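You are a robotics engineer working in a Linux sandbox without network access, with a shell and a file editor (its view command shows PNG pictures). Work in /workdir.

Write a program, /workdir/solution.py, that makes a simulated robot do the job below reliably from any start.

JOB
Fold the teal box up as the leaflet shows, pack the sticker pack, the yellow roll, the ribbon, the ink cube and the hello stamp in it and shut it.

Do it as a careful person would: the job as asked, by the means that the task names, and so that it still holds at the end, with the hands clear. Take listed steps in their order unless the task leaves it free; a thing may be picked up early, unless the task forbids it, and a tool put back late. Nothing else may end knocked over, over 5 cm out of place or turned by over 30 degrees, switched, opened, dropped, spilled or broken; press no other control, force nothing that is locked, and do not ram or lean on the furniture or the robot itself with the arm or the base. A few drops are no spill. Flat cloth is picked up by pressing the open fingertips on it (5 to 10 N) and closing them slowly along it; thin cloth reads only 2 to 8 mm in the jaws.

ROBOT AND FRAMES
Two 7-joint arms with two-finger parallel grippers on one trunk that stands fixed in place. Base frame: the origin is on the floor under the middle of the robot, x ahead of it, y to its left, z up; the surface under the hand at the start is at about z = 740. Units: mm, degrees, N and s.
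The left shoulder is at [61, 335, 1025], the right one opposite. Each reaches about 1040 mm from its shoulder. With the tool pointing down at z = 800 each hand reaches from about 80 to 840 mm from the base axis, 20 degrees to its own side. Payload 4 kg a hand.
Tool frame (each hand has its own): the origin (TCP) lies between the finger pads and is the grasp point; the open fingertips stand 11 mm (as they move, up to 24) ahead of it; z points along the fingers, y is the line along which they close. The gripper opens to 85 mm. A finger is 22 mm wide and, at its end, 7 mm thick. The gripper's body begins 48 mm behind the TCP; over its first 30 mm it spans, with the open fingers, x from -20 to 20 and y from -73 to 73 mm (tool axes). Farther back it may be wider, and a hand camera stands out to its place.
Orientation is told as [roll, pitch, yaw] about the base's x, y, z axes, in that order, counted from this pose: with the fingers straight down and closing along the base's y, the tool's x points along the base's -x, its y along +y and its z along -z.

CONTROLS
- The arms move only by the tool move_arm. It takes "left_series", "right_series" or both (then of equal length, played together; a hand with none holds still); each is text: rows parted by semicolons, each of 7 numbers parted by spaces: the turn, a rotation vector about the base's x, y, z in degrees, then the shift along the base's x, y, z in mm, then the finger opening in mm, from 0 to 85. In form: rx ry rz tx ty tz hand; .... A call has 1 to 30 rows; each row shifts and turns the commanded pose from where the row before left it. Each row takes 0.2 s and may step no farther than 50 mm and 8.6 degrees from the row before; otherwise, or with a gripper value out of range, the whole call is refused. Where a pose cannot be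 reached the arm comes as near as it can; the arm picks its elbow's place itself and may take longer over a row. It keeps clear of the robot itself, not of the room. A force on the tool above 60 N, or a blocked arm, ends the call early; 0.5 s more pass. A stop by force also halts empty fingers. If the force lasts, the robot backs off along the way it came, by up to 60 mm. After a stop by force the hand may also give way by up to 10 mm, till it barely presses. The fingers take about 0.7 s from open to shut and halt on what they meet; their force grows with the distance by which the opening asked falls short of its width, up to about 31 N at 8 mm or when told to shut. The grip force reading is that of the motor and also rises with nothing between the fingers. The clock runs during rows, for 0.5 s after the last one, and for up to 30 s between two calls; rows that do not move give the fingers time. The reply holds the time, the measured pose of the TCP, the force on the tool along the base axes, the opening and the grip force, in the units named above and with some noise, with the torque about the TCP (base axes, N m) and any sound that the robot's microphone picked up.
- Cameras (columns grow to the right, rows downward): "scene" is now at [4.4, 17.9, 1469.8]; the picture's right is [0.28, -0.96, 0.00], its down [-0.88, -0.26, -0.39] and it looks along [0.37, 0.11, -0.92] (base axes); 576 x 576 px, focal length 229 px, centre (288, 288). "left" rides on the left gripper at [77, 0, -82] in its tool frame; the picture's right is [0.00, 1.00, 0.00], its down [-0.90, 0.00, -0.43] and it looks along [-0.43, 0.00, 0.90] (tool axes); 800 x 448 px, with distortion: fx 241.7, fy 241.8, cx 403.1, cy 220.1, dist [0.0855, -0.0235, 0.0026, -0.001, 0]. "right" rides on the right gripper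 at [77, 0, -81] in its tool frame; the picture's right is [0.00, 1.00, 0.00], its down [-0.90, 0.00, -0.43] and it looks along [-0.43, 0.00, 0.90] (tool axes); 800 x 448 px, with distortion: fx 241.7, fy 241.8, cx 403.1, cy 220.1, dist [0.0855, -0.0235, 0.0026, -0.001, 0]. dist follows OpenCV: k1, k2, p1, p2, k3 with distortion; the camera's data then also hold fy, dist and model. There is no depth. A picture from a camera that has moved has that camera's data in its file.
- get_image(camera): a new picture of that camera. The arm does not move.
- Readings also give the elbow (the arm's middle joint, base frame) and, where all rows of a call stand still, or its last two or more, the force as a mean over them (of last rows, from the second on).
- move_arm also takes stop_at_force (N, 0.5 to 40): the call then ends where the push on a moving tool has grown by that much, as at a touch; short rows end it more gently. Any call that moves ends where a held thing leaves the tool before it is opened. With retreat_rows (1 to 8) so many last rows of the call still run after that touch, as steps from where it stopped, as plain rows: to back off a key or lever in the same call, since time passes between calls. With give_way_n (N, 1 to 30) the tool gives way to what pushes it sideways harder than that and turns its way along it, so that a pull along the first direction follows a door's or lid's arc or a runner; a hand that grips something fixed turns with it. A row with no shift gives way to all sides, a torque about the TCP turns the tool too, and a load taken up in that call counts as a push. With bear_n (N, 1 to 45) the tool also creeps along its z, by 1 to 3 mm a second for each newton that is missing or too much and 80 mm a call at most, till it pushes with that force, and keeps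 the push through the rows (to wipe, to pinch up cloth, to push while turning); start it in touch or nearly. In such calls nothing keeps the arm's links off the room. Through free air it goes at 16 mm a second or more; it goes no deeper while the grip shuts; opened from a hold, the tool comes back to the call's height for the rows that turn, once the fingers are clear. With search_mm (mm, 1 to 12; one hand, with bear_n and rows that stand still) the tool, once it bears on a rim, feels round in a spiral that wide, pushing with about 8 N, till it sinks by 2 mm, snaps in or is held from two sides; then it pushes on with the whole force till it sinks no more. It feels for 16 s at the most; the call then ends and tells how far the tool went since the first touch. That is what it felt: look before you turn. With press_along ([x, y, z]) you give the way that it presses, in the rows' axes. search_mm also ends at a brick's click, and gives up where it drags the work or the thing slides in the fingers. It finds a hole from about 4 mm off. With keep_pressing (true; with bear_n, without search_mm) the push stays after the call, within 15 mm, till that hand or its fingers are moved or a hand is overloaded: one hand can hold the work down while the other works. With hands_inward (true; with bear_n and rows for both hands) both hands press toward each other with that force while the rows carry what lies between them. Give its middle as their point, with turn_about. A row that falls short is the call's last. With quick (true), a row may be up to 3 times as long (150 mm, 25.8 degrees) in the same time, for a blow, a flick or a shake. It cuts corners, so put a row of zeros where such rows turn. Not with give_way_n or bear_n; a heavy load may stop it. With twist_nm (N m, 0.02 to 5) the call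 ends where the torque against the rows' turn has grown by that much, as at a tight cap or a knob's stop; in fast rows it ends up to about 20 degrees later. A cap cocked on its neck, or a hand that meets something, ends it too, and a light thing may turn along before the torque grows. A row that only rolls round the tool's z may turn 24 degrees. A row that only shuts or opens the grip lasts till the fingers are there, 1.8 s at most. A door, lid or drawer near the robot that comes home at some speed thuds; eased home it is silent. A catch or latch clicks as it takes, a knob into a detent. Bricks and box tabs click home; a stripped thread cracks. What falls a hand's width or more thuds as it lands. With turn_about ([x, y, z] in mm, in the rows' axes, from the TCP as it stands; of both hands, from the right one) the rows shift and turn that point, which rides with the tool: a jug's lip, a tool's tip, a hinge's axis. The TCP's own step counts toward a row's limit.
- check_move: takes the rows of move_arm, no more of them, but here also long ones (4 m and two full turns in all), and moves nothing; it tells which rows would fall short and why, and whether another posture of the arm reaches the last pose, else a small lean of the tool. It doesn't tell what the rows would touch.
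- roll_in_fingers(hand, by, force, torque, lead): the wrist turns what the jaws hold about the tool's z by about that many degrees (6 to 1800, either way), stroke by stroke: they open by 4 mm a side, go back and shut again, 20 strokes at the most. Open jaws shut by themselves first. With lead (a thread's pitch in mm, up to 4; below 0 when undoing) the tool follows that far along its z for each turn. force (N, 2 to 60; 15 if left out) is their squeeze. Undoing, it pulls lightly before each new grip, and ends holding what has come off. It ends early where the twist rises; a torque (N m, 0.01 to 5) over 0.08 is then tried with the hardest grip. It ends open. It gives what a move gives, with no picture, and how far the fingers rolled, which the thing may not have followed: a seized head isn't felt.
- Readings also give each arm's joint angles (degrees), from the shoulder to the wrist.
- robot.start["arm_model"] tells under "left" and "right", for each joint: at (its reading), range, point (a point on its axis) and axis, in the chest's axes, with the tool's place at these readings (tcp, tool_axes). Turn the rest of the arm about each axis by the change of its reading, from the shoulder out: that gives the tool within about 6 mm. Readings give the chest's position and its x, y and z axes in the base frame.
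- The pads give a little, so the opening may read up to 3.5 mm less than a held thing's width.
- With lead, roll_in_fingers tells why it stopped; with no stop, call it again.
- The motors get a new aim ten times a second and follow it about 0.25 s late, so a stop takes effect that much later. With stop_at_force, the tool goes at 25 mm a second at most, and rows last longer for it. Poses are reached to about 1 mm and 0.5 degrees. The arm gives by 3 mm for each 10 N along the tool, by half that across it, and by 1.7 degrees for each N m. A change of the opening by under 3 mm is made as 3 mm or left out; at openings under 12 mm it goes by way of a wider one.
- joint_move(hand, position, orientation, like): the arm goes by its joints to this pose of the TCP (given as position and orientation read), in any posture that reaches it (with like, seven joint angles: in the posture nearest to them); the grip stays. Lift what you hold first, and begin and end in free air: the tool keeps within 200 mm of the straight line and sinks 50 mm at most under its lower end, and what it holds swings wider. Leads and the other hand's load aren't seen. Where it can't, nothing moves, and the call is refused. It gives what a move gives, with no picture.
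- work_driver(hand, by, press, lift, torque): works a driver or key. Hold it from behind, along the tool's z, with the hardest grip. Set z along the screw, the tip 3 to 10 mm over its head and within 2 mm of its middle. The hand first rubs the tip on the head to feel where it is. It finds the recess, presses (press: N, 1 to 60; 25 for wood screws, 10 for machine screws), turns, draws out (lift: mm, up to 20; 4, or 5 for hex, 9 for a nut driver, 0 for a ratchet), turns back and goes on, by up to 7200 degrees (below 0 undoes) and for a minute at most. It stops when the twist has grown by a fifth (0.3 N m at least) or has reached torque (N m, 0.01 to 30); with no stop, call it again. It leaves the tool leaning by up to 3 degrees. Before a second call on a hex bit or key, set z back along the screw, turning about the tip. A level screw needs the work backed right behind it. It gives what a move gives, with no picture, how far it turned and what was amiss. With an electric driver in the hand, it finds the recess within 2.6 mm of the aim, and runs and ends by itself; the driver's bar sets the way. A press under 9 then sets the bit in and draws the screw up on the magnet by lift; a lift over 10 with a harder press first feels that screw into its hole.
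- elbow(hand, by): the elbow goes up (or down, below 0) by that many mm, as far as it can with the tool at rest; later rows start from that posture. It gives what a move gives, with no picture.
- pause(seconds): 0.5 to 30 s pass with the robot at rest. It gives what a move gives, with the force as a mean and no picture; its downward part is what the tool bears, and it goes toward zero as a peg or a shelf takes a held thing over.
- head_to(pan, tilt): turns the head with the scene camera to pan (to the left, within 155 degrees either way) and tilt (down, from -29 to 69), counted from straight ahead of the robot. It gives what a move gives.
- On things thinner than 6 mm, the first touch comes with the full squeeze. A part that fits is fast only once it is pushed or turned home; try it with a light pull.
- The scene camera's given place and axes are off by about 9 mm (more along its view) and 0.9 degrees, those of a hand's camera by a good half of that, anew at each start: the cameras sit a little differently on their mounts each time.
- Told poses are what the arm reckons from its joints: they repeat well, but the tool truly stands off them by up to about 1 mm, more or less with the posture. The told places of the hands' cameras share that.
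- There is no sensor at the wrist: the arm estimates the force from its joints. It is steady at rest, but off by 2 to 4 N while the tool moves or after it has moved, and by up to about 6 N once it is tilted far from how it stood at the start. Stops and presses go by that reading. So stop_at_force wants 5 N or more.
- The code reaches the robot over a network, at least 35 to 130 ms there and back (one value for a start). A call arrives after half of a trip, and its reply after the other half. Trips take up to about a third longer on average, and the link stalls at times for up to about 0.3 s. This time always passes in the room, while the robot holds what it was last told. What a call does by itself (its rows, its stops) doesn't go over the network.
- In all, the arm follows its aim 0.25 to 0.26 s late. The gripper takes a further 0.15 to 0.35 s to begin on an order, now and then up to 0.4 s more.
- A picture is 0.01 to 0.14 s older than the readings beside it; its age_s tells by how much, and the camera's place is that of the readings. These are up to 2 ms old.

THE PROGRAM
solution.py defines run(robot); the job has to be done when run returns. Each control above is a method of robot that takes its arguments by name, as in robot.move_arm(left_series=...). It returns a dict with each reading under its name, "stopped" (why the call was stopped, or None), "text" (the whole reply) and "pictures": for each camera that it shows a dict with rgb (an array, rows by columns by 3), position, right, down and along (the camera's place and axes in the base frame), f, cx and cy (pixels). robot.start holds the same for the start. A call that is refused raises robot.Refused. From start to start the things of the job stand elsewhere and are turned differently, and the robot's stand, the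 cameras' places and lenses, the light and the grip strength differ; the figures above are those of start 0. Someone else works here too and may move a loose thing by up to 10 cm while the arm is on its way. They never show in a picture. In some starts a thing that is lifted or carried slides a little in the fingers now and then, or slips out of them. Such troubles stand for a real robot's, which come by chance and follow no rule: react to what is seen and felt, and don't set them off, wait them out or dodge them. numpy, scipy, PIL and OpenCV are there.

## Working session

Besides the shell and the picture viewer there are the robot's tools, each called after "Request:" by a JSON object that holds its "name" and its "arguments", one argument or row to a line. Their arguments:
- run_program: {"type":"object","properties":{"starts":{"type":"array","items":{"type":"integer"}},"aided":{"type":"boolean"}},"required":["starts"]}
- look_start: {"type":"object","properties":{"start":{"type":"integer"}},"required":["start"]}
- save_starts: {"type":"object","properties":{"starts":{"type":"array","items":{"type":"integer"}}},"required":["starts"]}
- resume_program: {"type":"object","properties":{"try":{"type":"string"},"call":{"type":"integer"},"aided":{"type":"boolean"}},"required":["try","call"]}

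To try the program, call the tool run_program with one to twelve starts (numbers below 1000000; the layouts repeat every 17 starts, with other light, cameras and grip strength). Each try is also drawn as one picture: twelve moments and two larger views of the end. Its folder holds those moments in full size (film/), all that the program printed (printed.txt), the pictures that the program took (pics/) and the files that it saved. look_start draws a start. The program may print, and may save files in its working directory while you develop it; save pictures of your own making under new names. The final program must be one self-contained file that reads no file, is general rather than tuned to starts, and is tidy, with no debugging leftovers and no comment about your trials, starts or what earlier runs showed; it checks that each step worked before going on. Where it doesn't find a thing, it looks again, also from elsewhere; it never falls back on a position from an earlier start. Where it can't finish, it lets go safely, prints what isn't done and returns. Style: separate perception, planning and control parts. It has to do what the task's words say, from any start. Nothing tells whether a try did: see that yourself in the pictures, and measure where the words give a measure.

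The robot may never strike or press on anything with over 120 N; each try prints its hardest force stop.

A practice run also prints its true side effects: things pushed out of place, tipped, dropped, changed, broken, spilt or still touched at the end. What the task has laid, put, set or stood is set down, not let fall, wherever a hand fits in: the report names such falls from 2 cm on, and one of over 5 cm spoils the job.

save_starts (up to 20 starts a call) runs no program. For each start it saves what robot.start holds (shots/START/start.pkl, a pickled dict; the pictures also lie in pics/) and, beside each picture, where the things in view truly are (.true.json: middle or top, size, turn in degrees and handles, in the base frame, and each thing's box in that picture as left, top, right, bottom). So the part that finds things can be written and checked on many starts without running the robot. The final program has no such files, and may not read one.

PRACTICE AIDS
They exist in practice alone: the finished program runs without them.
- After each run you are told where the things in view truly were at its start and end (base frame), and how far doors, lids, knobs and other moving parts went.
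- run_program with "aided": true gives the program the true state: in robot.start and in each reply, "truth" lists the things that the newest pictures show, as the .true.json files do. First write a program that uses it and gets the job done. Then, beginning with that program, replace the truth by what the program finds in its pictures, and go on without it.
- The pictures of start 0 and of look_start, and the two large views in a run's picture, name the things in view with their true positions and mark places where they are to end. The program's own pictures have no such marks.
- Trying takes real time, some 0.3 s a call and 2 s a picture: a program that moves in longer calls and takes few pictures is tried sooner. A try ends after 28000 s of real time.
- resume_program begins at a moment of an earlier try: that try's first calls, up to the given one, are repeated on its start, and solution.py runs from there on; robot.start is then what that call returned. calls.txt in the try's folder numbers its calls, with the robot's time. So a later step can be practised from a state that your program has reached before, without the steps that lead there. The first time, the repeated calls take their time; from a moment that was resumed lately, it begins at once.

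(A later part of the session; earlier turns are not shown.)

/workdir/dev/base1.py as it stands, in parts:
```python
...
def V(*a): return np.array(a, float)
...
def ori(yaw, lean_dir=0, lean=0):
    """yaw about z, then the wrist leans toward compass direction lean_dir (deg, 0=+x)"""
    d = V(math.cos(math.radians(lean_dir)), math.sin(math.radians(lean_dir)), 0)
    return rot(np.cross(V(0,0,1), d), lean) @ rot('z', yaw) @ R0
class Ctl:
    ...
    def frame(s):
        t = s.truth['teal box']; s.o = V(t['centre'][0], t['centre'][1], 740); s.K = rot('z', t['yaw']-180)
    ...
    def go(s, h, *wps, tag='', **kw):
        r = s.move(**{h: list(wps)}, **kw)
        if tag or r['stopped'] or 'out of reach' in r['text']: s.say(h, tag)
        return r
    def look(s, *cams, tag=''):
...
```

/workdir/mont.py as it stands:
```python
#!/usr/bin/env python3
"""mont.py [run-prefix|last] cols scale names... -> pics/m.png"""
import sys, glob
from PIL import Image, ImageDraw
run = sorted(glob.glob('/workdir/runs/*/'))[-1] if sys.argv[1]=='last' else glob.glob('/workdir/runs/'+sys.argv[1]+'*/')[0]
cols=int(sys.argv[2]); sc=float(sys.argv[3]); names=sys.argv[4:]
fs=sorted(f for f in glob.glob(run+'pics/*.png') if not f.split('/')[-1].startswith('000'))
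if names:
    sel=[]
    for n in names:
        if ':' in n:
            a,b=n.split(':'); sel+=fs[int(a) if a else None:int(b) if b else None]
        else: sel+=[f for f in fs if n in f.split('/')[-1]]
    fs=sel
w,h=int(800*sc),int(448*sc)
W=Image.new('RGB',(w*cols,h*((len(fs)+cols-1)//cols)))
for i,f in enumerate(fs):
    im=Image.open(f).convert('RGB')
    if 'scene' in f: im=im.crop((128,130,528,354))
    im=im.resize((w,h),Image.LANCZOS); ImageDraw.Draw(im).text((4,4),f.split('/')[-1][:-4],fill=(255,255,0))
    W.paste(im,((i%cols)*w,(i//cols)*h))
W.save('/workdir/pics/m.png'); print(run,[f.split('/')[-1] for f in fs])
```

Request:
{"name": "resume_program", "arguments": {
  "try": "013_start14",
  "call": 89,
  "aided": true
}}

```text
start 14: the program ran to its end; ended at 174 s after 28 calls; force stops 0; side effects: order is still touched; picture: runs/014_start14/film.png
truly, at the start (base frame, mm): teal box middle [493.0, -213.0, 741.0], turned 179.0 degrees; sticker pack middle [442.0, 82.0, 748.0], turned -137.0 degrees; teal box inside top [493.0, -215.0, 743.0], turned 179.0 degrees; yellow roll middle [559.0, 100.0, 751.0], turned 87.0 degrees; ribbon middle [347.0, 65.0, 749.0], turned 105.0 degrees; ink cube middle [412.0, 184.0, 749.0], turned 37.0 degrees; hello stamp middle [506.0, 185.0, 750.0], turned -159.0 degrees; black thumb nut middle [550.0, 400.0, 867.0], turned -90.0 degrees; white drive gear middle [550.0, 400.0, 853.0], turned -90.0 degrees; orange collar middle [550.0, 400.0, 841.0], turned -90.0 degrees; new roller middle [500.0, 280.0, 754.0], turned -90.0 degrees; ball bearing middle [550.0, 400.0, 829.0], turned -90.0 degrees; brass sleeve middle [550.0, 400.0, 815.0], turned -90.0 degrees; green guide wheel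 middle [550.0, 400.0, 801.0], turned -90.0 degrees; worn roller middle [550.0, 400.0, 782.0], turned -90.0 degrees; teal box front wall middle [494.0, -109.0, 741.0], turned to -0.0 degrees (shut 90.0, open 0.0)
truly, at the end (base frame, mm): teal box middle [505.0, -214.0, 741.0], turned 179.0 degrees; sticker pack middle [442.0, 82.0, 748.0], turned -137.0 degrees; teal box inside top [505.0, -216.0, 743.0], turned 179.0 degrees; yellow roll middle [559.0, 100.0, 751.0], turned 87.0 degrees; ribbon middle [347.0, 65.0, 749.0], turned 105.0 degrees; ink cube middle [412.0, 184.0, 749.0], turned 37.0 degrees; hello stamp middle [506.0, 185.0, 750.0], turned -159.0 degrees; teal box right side middle [420.0, -212.0, 764.0], turned to 92.6 degrees (shut 90.0, open 0.0); teal box left side middle [614.0, -216.0, 742.0], turned to 0.2 degrees (shut 90.0, open 0.0); teal box left back ear middle [612.0, -320.0, 742.0], turned to 0.3 degrees (shut 90.0, open 0.0); teal box back wall middle [503.0, -318.0, 741.0], turned to 0.2 degrees (shut 90.0, open 0.0); teal box right front ear middle [404.0, -112.0, 765.0], turned to -39.3 degrees (shut 90.0, open 0.0); teal box right back ear middle [402.0, -310.0, 765.0], turned to -39.3 degrees (shut 90.0, open 0.0); teal box front wall middle [507.0, -110.0, 742.0], turned to 0.0 degrees (shut 90.0, open 0.0); teal box left lid wing middle [600.0, -422.0, 742.0], turned to 0.3 degrees (shut 90.0, open 0.0); teal box lid middle [501.0, -417.0, 742.0], turned to -0.2 degrees (shut 90.0, open 0.0)
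truly, parts that move: teal box front wall turns from 90 (shut) to 0 (open) degrees: -0 at the start, -0 to 0.1 on the way, 0 at the end; teal box right side turns from 90 (shut) to 0 (open) degrees: 25.3 at the start, 25.3 to 160.9 on the way, 92.6 at the end; teal box back wall turns from 90 (shut) to 0 (open) degrees: 0.2 at the start, 0.1 to 0.3 on the way, 0.2 at the end; teal box right front ear turns from 90 (shut) to 0 (open) degrees: -0 at the start, -78.3 to -0 on the way, -39.3 at the end; teal box left side turns from 90 (shut) to 0 (open) degrees: 0.1 at the start, 0.1 to 0.2 on the way, 0.2 at the end; teal box left back ear turns from 90 (shut) to 0 (open) degrees: 0.2 at the start, 0.2 to 0.3 on the way, 0.3 at the end; teal box right back ear turns from 90 (shut) to 0 (open) degrees: 0 at the start, -78.3 to 0 on the way, -39.3 at the end; teal box lid turns from 90 (shut) to 0 (open) degrees: -0.2 at the start, -0.3 to -0.1 on the way, -0.2 at the end
LOOK  box=504,-214,741/179/0 Rback_ear=-1.3 Rfront_ear=-1.3 Rside=72.9
bear t=118.1 r p [ 56.  -49.7  27.7] F [-6.5 -2.9 24.7] w 0.0 cmd [ 55. -50.  32.]  
arc150 t=123.7 l p [-67.4  20.   49.2] F [-6.1  2.2  6.6] w 0.0 cmd [-65.2  20.   44.7]  
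LOOK  box=504,-214,741/179/0 Rback_ear=-9.5 Rfront_ear=-9.6 Rside=139.3
LOOK  box=504,-214,741/179/0 Rback_ear=-0.8 Rfront_ear=-0.8 Rside=68.7
arc150 t=131.1 l p [-67.5  19.4  49.1] F [-5.2  2.2  7.2] w 0.0 cmd [-65.2  20.   44.7]  
LOOK  box=504,-214,741/179/0 Rback_ear=-11.5 Rfront_ear=-11.5 Rside=140.0
LOOK  box=505,-214,741/179/0 Rback_ear=-0.9 Rfront_ear=-1.0 Rside=83.4
arc165 t=152.2 l p [-63.9  19.5  44.8] F [-7.5  5.8 14.9] w 0.0 cmd [-60.9  20.   35.7]  
LOOK  box=505,-214,741/179/0 Rback_ear=-28.0 Rfront_ear=-28.0 Rside=147.1
LOOK  box=505,-214,741/179/0 Rback_ear=-12.4 Rfront_ear=-12.4 Rside=85.5
arc175 t=160.8 l p [-60.5  19.4  39.2] F [-6.9  3.9 13.8] w 0.0 cmd [-59.4  20.   29.2]  
LOOK  box=505,-214,741/179/0 Rback_ear=-67.1 Rfront_ear=-67.1 Rside=158.3
LOOK  box=505,-214,741/179/0 Rback_ear=-33.7 Rfront_ear=-33.7 Rside=89.4
arc185 t=169.9 l p [-60.1  19.1  36.7] F [-7.8  7.3 21.3] w 0.0 cmd [-59.   20.   22.6]  
LOOK  box=505,-214,741/179/0 Rback_ear=-78.3 Rfront_ear=-78.3 Rside=160.9
LOOK  box=505,-214,741/179/0 Rback_ear=-39.3 Rfront_ear=-39.3 Rside=92.6
LOOK  box=505,-214,741/179/0 Rback_ear=-39.3 Rfront_ear=-39.3 Rside=92.6
```

```bash
cd /workdir; ./mont.py last 2 1 1:3 -5:
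```

```text
/workdir/runs/014_start14/ ['110_right.png', '118_right.png', '136_right.png', '138_right.png', '141_right.png', '143_right.png', '144_scene.png']
```

View /workdir/pics/m.png

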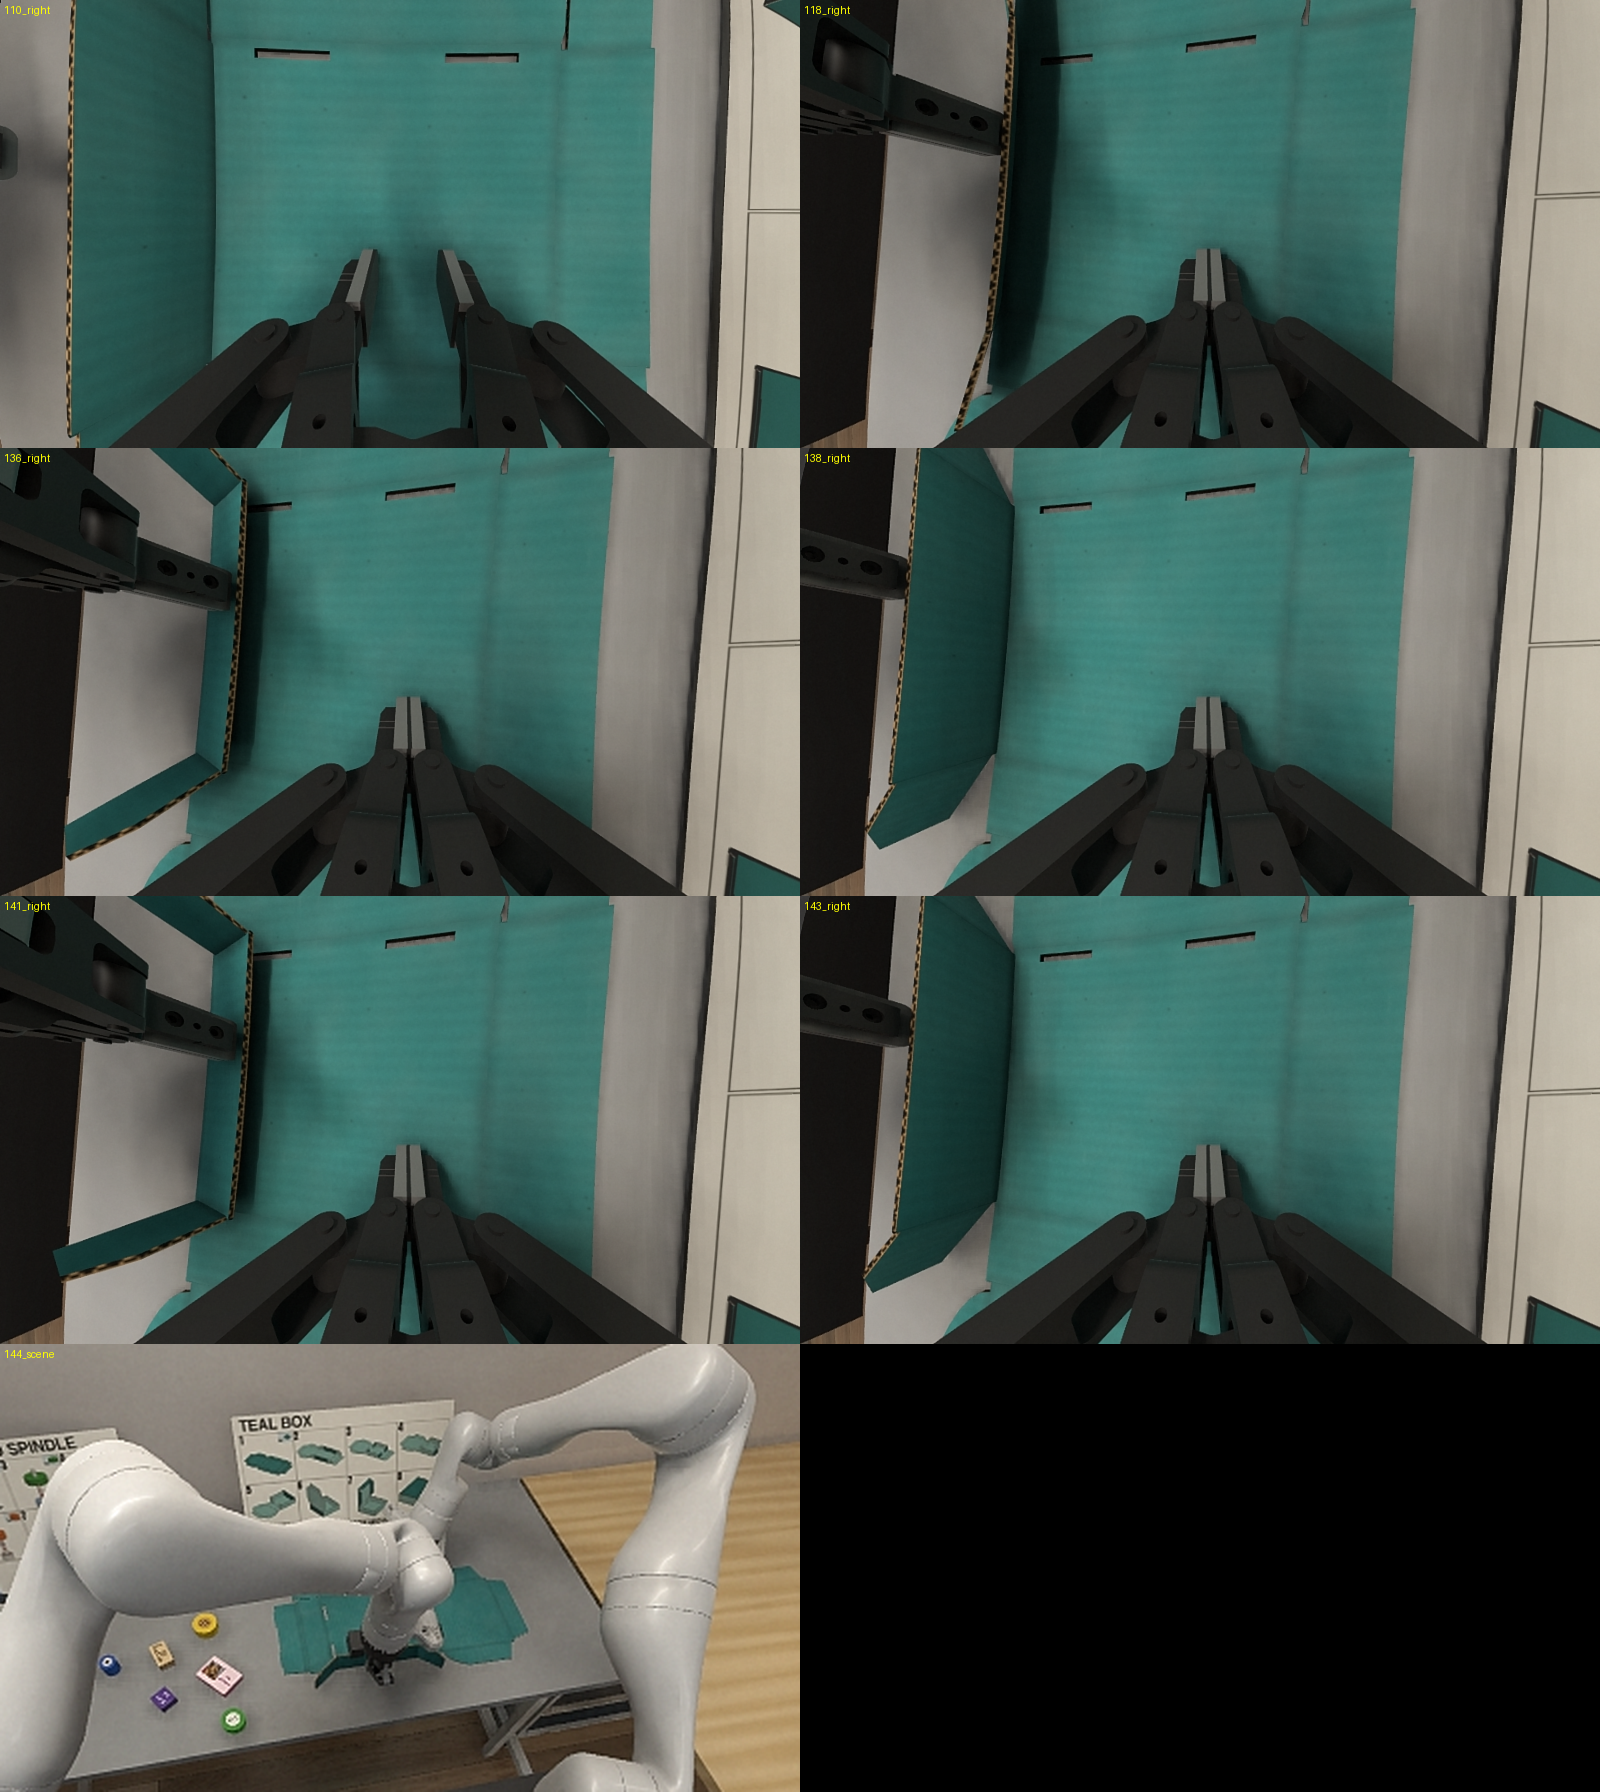

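```bash
cd /workdir; cat > dev/e3.py <<'EOF'
def run(robot):
    c = Ctl(robot); c.look('right'); c.frame()
    Rl = ori(90, 180, 10)
    f = V(0,7,24)
    if (Rl @ f)[0] < (Rl @ V(0,-7,24))[0]: f = V(0,-7,24)
    def at(u, z, R=Rl): return (V(u,20,z) - R @ f, R)
    def arc(a, push=0, r=38): return at(-86-r*math.cos(math.radians(a))+push, 1.5+r*math.sin(math.radians(a)))
    c.go('left', at(-150, 12), at(-125, 14), *[arc(a) for a in range(35, 50, 5)])
    for top, wait in ((90, 0), (90, 5), (90, 10), (90, 20), (90, 30), (90, 60), (130, 0), (130, 5), (130, 10), (130, 20), (130, 30), (130, 60)):
        c.go('left', *[arc(a) for a in range(50, top+1, 10)], (None,), (None,))
        while wait > 0:
            robot.pause(seconds=min(wait, 30)); wait -= 30
        c.look('right', tag='held')
        c.go('left', *[arc(a) for a in range(top, 29, -10)])
        c.look('right')
    robot.pause(seconds=30); robot.pause(seconds=30)
    c.look('right')
EOF
cat dev/base1.py dev/e3.py > solution.py
```

```text
(no output)
```

Request:
{"name": "resume_program", "arguments": {
  "try": "012_start14",
  "call": 68,
  "aided": true
}}

```text
start 14: the program ran to its end; ended at 457 s after 65 calls; force stops 0; side effects: order is still touched; order right side is still touched; picture: runs/015_start14/film.png
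truly, at the start (base frame, mm): teal box middle [493.0, -213.0, 741.0], turned 179.0 degrees; sticker pack middle [442.0, 82.0, 748.0], turned -137.0 degrees; teal box inside top [493.0, -215.0, 743.0], turned 179.0 degrees; yellow roll middle [559.0, 100.0, 751.0], turned 87.0 degrees; ribbon middle [347.0, 65.0, 749.0], turned 105.0 degrees; ink cube middle [412.0, 184.0, 749.0], turned 37.0 degrees; hello stamp middle [506.0, 185.0, 750.0], turned -159.0 degrees; black thumb nut middle [550.0, 400.0, 867.0], turned -90.0 degrees; white drive gear middle [550.0, 400.0, 853.0], turned -90.0 degrees; orange collar middle [550.0, 400.0, 841.0], turned -90.0 degrees; new roller middle [500.0, 280.0, 754.0], turned -90.0 degrees; ball bearing middle [550.0, 400.0, 829.0], turned -90.0 degrees; brass sleeve middle [550.0, 400.0, 815.0], turned -90.0 degrees; green guide wheel middle [550.0, 400.0, 801.0], turned -90.0 degrees; worn roller middle [550.0, 400.0, 782.0], turned -90.0 degrees; teal box front wall middle [494.0, -109.0, 741.0], turned to -0.0 degrees (shut 90.0, open 0.0)
truly, at the end (base frame, mm): teal box middle [508.0, -214.0, 741.0], turned 179.0 degrees; sticker pack middle [442.0, 82.0, 748.0], turned -137.0 degrees; teal box inside top [508.0, -215.0, 743.0], turned 179.0 degrees; yellow roll middle [559.0, 100.0, 751.0], turned 87.0 degrees; ribbon middle [347.0, 65.0, 749.0], turned 105.0 degrees; ink cube middle [412.0, 184.0, 749.0], turned 37.0 degrees; hello stamp middle [506.0, 185.0, 750.0], turned -159.0 degrees; teal box right side middle [403.0, -211.0, 755.0], turned to 37.6 degrees (shut 90.0, open 0.0); teal box back wall middle [505.0, -318.0, 742.0], turned to 0.3 degrees (shut 90.0, open 0.0); teal box right front ear middle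 [406.0, -104.0, 755.0], turned to -0.0 degrees (shut 90.0, open 0.0); teal box left side middle [617.0, -216.0, 742.0], turned to 0.3 degrees (shut 90.0, open 0.0); teal box left back ear middle [614.0, -320.0, 742.0], turned to 0.4 degrees (shut 90.0, open 0.0); teal box right back ear middle [401.0, -315.0, 755.0], turned to 0.0 degrees (shut 90.0, open 0.0); teal box front wall middle [510.0, -109.0, 742.0], turned to 0.0 degrees (shut 90.0, open 0.0); teal box lid middle [503.0, -417.0, 742.0], turned to -0.3 degrees (shut 90.0, open 0.0); teal box wall top middle [511.0, -83.0, 742.0], turned to -0.0 degrees (shut 90.0, open 0.0)
truly, parts that move: teal box front wall turns from 90 (shut) to 0 (open) degrees: -0 at the start, -0 to 0.1 on the way, 0 at the end; teal box right side turns from 90 (shut) to 0 (open) degrees: 25.3 at the start, 25.3 to 123.9 on the way, 37.6 at the end; teal box back wall turns from 90 (shut) to 0 (open) degrees: 0.2 at the start, 0.2 to 0.3 on the way, 0.3 at the end; teal box right front ear turns from 90 (shut) to 0 (open) degrees: -0 at the start, -0 to -0 on the way, -0 at the end; teal box left side turns from 90 (shut) to 0 (open) degrees: 0.1 at the start, 0.1 to 0.3 on the way, 0.3 at the end; teal box left back ear turns from 90 (shut) to 0 (open) degrees: 0.2 at the start, 0.2 to 0.4 on the way, 0.4 at the end; teal box right back ear turns from 90 (shut) to 0 (open) degrees: 0 at the start, 0 to 0 on the way, 0 at the end; teal box lid turns from 90 (shut) to 0 (open) degrees: -0.2 at the start, -0.3 to -0.2 on the way, -0.3 at the end
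LOOK  box=503,-214,741/179/0 Rside=25.3
LOOK held box=504,-214,741/179/0 Rside=85.1
LOOK  box=504,-214,741/179/0 Rside=34.6
LOOK held box=504,-214,741/179/0 Rside=84.2
LOOK  box=504,-214,741/179/0 Rside=35.8
LOOK held box=504,-214,741/179/0 Rside=85.2
LOOK  box=504,-214,741/179/0 Rside=35.9
LOOK held box=505,-214,741/179/0 Rside=84.9
LOOK  box=505,-214,741/179/0 Rside=35.4
LOOK held box=505,-214,741/179/0 Rside=84.3
LOOK  box=505,-214,741/179/0 Rside=33.1
LOOK held box=506,-214,741/179/0 Rside=82.9
LOOK  box=506,-214,741/179/0 Rside=33.4
LOOK held box=507,-214,741/179/0 Rside=122.8
LOOK  box=507,-214,741/179/0 Rside=37.5
LOOK held box=507,-214,741/179/0 Rside=123.0
LOOK  box=507,-214,741/179/0 Rside=37.9
LOOK held box=507,-214,741/179/0 Rside=123.9
LOOK  box=507,-214,741/179/0 Rside=38.6
LOOK held box=507,-213,741/179/0 Rside=123.6
LOOK  box=507,-213,741/179/0 Rside=38.2
LOOK held box=507,-213,741/179/0 Rside=123.4
LOOK  box=507,-213,741/179/0 Rside=37.9
LOOK held box=507,-213,741/179/0 Rside=123.1
LOOK  box=507,-213,741/179/0 Rside=37.6
LOOK  box=508,-214,741/179/0 Rside=37.6
```

```bash
cd /workdir && ls && ls dev runs && cat dev/base1.py && cat last.sh mont.py
```

```text
dev
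last.sh
mont.py
pics
runs
shots
solution.py
start0
dev:
base0.py
base1.py
e1.py
e2.py
e3.py
tools.py

runs:
002_start0
003_start14
004_start14
005_start14
006_start14
007_start14
008_start14
009_start14
010_start14
011_start14
012_start14
013_start14
014_start14
015_start14
import numpy as np, cv2, math, time
np.set_printoptions(suppress=True)
from scipy.spatial.transform import Rotation as Rot
R0 = np.diag([-1.0, 1.0, -1.0])
def V(*a): return np.array(a, float)
def rot(axis, deg):
    a = {'x': V(1,0,0), 'y': V(0,1,0), 'z': V(0,0,1)}[axis] if isinstance(axis, str) else np.asarray(axis, float)/np.linalg.norm(axis)
    return Rot.from_rotvec(a*deg, degrees=True).as_matrix()
def pose_of(r, h):
    return np.array(r[h+'_position'], float), Rot.from_euler('xyz', r[h+'_orientation'], degrees=True).as_matrix() @ R0
def tip_ahead(w):
    y = 37.0-(85-w)/2
    return math.sqrt(57.5**2-y*y)-44+11
def ori(yaw, lean_dir=0, lean=0):
    """yaw about z, then the wrist leans toward compass direction lean_dir (deg, 0=+x)"""
    d = V(math.cos(math.radians(lean_dir)), math.sin(math.radians(lean_dir)), 0)
    return rot(np.cross(V(0,0,1), d), lean) @ rot('z', yaw) @ R0
class Ctl:
    def __init__(s, robot):
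        s.robot = robot; s.last = robot.start
        s.w = {h: float(min(85, robot.start[h+'_width'])) for h in ('left','right')}
        for h in s.w:
            if s.w[h] < 2: s.w[h] = 0
        s.cmd = {h: pose_of(s.last, h) for h in s.w}
        s.truth = {}
        s.o = V(0,0,0); s.K = np.eye(3)
        s.note(robot.start)
    def note(s, r):
        for t in r.get('truth', []) or []: s.truth[t['name']] = t
    def frame(s):
        t = s.truth['teal box']; s.o = V(t['centre'][0], t['centre'][1], 740); s.K = rot('z', t['yaw']-180)
    def pose(s, h):
        p, R = pose_of(s.last, h)
        return s.K.T @ (p-s.o), s.K.T @ R
    def force(s, h): return s.K.T @ V(*s.last[h+'_ft_force'])
    def say(s, h, tag=''):
        p, R = s.pose(h)
        extra = [l for l in s.last['text'].split('\n') if not l.startswith(('stopped','left_','right_','chest','head','time','left j','right j'))]
        print(tag, 't=%.1f'%s.last['time'], h[0], 'p', p.round(1), 'F', s.force(h).round(1), 'w', s.last[h+'_width'], 'cmd', s.at(h).round(1), (s.last['stopped'] or '')[:70], extra or '')
    def rows(s, h, wps, step, dstep=8):
        p0, R1 = s.cmd[h]; out = []
        for wp in wps:
            p, R, w = (list(wp)+[None, None])[:3]
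            p = p0 if p is None else s.o + s.K @ V(*p)
            R = R1 if R is None else s.K @ R
            if w is not None: s.w[h] = w
            rv = Rot.from_matrix(R @ R1.T).as_rotvec(degrees=True); d = p-p0
            n = int(max(1, math.ceil(np.linalg.norm(d)/step), math.ceil(np.linalg.norm(rv)/dstep)))
            out += [list(rv/n)+list(d/n)+[s.w[h]]]*n
            p0, R1 = p, R
        s.cmd[h] = (p0, R1)
        return out
    def sync(s, h): s.cmd[h] = pose_of(s.last, h)
    def move(s, left=None, right=None, step=45, **kw):
        hs = {h: w for h, w in (('left', left), ('right', right)) if w}
        before = dict(s.cmd)
        rows = {h: s.rows(h, w, step) for h, w in hs.items()}
        n = max(len(r) for r in rows.values())
        for h in rows: rows[h] += [[0]*6+[s.w[h]]]*(n-len(rows[h]))
        if 'press_along' in kw: kw['press_along'] = [float(v) for v in s.K @ V(*kw['press_along'])]
        for i in range(0, n, 30):
            args = {h+'_series': ';'.join(' '.join('%.3f' % v for v in r) for r in rows[h][i:i+30]) for h in rows}
            s.last = s.robot.move_arm(**args, **kw); s.note(s.last)
            if s.last['stopped']:
                for h in rows:
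                    pm = pose_of(s.last, h)[0]; p, R = before[h]; best = None
                    for r in rows[h]:
                        d = V(*r[3:6]); t = float(np.clip((pm-p) @ d/max(d @ d, 1e-9), 0, 1))
                        e = np.linalg.norm(p+t*d-pm)
                        if best is None or e < best[0]: best = (e, p+t*d, Rot.from_rotvec(V(*r[:3])*t, degrees=True).as_matrix() @ R)
                        p = p+d; R = Rot.from_rotvec(r[:3], degrees=True).as_matrix() @ R
                    s.cmd[h] = best[1:]
                break
        return s.last
    def at(s, h): return s.K.T @ (s.cmd[h][0]-s.o)
    def go(s, h, *wps, tag='', **kw):
        r = s.move(**{h: list(wps)}, **kw)
        if tag or r['stopped'] or 'out of reach' in r['text']: s.say(h, tag)
        return r
    def look(s, *cams, tag=''):
        out = {}
        for cam in cams:
            r = s.robot.get_image(camera=cam); s.note(r)
            for t in r.get('truth', []) or []:
                if 'now' in t and abs(t['now']) > 0.6: out[t['name'][9:]] = t['now']
                if t['name'] == 'teal box': out['box'] = '%d,%d,%d/%d/%d' % (*t['centre'], t['yaw'], t['tilt'])
        print('LOOK', tag, ' '.join('%s=%s' % (k.replace('right ','R').replace('left ','L').replace(' ','_'), v) for k, v in sorted(out.items())))
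        return r
#!/bin/bash
d=$(ls -d /workdir/runs/*/ | sort | tail -1); echo $d; cut -c1-${1:-330} $d/printed.txt; ls $d/pics | grep png | tr '\n' ' '
#!/usr/bin/env python3
"""mont.py [run-prefix|last] cols scale names... -> pics/m.png"""
import sys, glob
from PIL import Image, ImageDraw
run = sorted(glob.glob('/workdir/runs/*/'))[-1] if sys.argv[1]=='last' else glob.glob('/workdir/runs/'+sys.argv[1]+'*/')[0]
cols=int(sys.argv[2]); sc=float(sys.argv[3]); names=sys.argv[4:]
fs=sorted(f for f in glob.glob(run+'pics/*.png') if not f.split('/')[-1].startswith('000'))
if names:
    sel=[]
    for n in names:
        if ':' in n:
            a,b=n.split(':'); sel+=fs[int(a) if a else None:int(b) if b else None]
        else: sel+=[f for f in fs if n in f.split('/')[-1]]
    fs=sel
w,h=int(800*sc),int(448*sc)
W=Image.new('RGB',(w*cols,h*((len(fs)+cols-1)//cols)))
for i,f in enumerate(fs):
    im=Image.open(f).convert('RGB')
    if 'scene' in f: im=im.crop((128,130,528,354))
    im=im.resize((w,h),Image.LANCZOS); ImageDraw.Draw(im).text((4,4),f.split('/')[-1][:-4],fill=(255,255,0))
    W.paste(im,((i%cols)*w,(i//cols)*h))
W.save('/workdir/pics/m.png'); print(run,[f.split('/')[-1] for f in fs])
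```

View /workdir/start0/pics/000_scene.png

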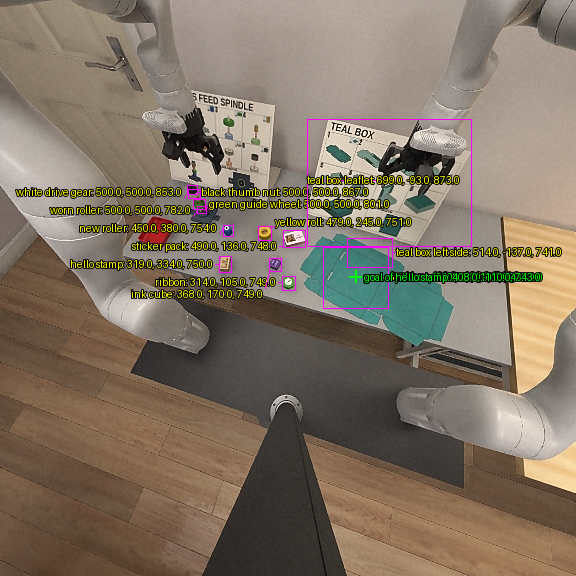

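```bash
cd /workdir && cat dev/e3.py && cat dev/tools.py && ls pics && cat runs/012_start14/calls.txt | head -80 | cut -c1-200
```

```text
def run(robot):
    c = Ctl(robot); c.look('right'); c.frame()
    Rl = ori(90, 180, 10)
    f = V(0,7,24)
    if (Rl @ f)[0] < (Rl @ V(0,-7,24))[0]: f = V(0,-7,24)
    def at(u, z, R=Rl): return (V(u,20,z) - R @ f, R)
    def arc(a, push=0, r=38): return at(-86-r*math.cos(math.radians(a))+push, 1.5+r*math.sin(math.radians(a)))
    c.go('left', at(-150, 12), at(-125, 14), *[arc(a) for a in range(35, 50, 5)])
    for top, wait in ((90, 0), (90, 5), (90, 10), (90, 20), (90, 30), (90, 60), (130, 0), (130, 5), (130, 10), (130, 20), (130, 30), (130, 60)):
        c.go('left', *[arc(a) for a in range(50, top+1, 10)], (None,), (None,))
        while wait > 0:
            robot.pause(seconds=min(wait, 30)); wait -= 30
        c.look('right', tag='held')
        c.go('left', *[arc(a) for a in range(top, 29, -10)])
        c.look('right')
    robot.pause(seconds=30); robot.pause(seconds=30)
    c.look('right')
import json, numpy as np, cv2
from PIL import Image
def load(path):
    d=json.load(open(path.replace('.png','.json')))
    for k in ('position','right','down','along'): d[k]=np.array(d[k],float)
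    d['rgb']=np.array(Image.open(path).convert('RGB'))
    return d
def project(c,P):
    P=np.asarray(P,float)-c['position']
    z=P@c['along']; x=P@c['right']/z; y=P@c['down']/z
    if 'dist' in c:
        k1,k2,p1,p2,k3=c['dist']; r2=x*x+y*y
        rad=1+k1*r2+k2*r2*r2+k3*r2**3
        xd=x*rad+2*p1*x*y+p2*(r2+2*x*x); yd=y*rad+p1*(r2+2*y*y)+2*p2*x*y
        bad=(r2>3.6)
        x,y=np.where(bad,99,xd),np.where(bad,99,yd)
    u=c['cx']+c['f']*x; v=c['cy']+c.get('fy',c['f'])*y
    return np.stack([np.where(z>1,u,-1e4),np.where(z>1,v,-1e4)],-1)
def ortho(c,origin,ax,ay,nx,ny,res):
    i,j=np.meshgrid(np.arange(nx),np.arange(ny))
    P=np.array(origin)+i[...,None]*res*np.array(ax)+j[...,None]*res*np.array(ay)
    uv=project(c,P).astype(np.float32)
    return cv2.remap(c['rgb'],uv[...,0],uv[...,1],cv2.INTER_CUBIC)
l.png
l0.png
l1.png
l2.png
l3.png
l4.png
l5.png
m.png
m0.png
m1.png
o016.png
o018.png
o020.png
o023.png
1 3.9 s move_arm
2 5.1 s move_arm
3 5.2 s get_image
4 6.5 s move_arm
5 7.8 s move_arm
6 9.0 s move_arm
7 10.2 s move_arm
8 11.4 s move_arm
9 11.5 s get_image
10 12.7 s move_arm
11 12.9 s get_image
12 14.1 s move_arm
13 14.2 s get_image
14 15.4 s move_arm
15 15.6 s get_image
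16 16.8 s move_arm
17 16.9 s get_image
18 18.1 s move_arm
19 18.2 s get_image
20 19.5 s move_arm
21 19.6 s get_image
22 20.8 s move_arm
23 20.9 s get_image
24 22.1 s move_arm
25 22.3 s get_image
26 23.1 s move_arm
27 23.2 s get_image
28 23.4 s get_image
29 24.3 s move_arm
30 26.3 s move_arm
31 27.1 s move_arm
32 29.7 s move_arm
33 29.8 s get_image
34 31.3 s move_arm
35 31.4 s get_image
36 32.8 s move_arm
37 32.9 s get_image
38 34.3 s move_arm
39 34.5 s get_image
40 35.9 s move_arm
41 36.0 s get_image
42 37.4 s move_arm
43 37.5 s get_image
44 38.5 s move_arm
45 38.6 s get_image
46 40.2 s move_arm
47 40.3 s get_image
48 41.9 s move_arm
49 42.0 s get_image
50 43.8 s move_arm
51 43.9 s get_image
52 45.0 s move_arm
53 45.1 s get_image
54 46.9 s move_arm
55 47.0 s get_image
56 48.2 s move_arm
57 48.3 s get_image
58 50.1 s move_arm
59 50.2 s get_image
60 51.4 s move_arm
61 51.5 s get_image
62 53.3 s move_arm
63 53.4 s get_image
64 54.6 s move_arm
65 54.7 s get_image
66 75.4 s pause
67 75.5 s get_image
68 75.6 s get_image
```

View /workdir/pics/l0.png

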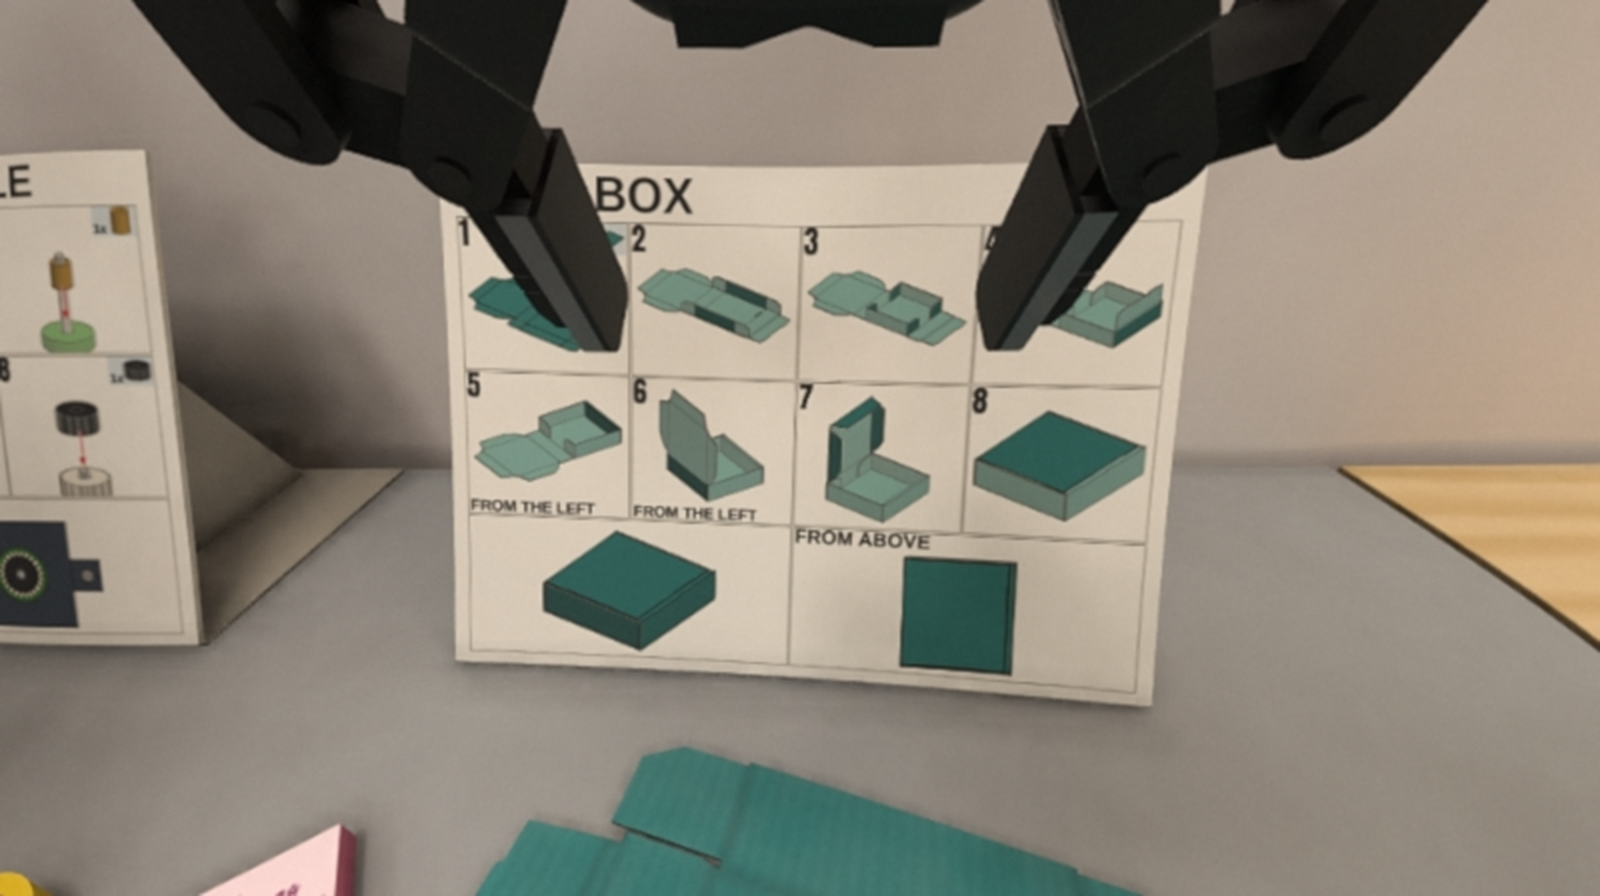

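```bash
cd /workdir && cat dev/e2.py; ./mont.py 012 2 1.0 -4:
```

```text
def run(robot):
    c = Ctl(robot); c.frame()
    # left camera looks horizontally along -v at the right hand
    Rl = ori(90, 90, 90+25.5)
    def cam_at(p, R): return (V(*p) - R @ V(77,0,-82), R)
    Rl = ori(270, 90, 64.5)
    print(Rl @ V(-0.43,0,0.9))
    c.move(left=[((0,150,280), ori(180,90,30), 85), cam_at((0,170,220), Rl)], right=[((0,-60,220), ori(-90), 85)])
    c.say('left'); c.say('right')
    c.look('left', 'scene')
    c.go('right', (None, None, 0), (None,), (None,), (None,), (None,))
    c.look('left')
    c.go('right', (None, ori(-180), 0))
    c.look('left')
    c.go('right', ((0,-60,140), ori(-180), 0))
    c.look('left')
    c.go('left', cam_at((0,100,140), Rl))
    c.look('left')
    c.go('right', (None, ori(-270), 0))
    c.look('left')
/workdir/runs/012_start14/ ['073_right.png', '075_right.png', '078_right.png', '079_scene.png']
```

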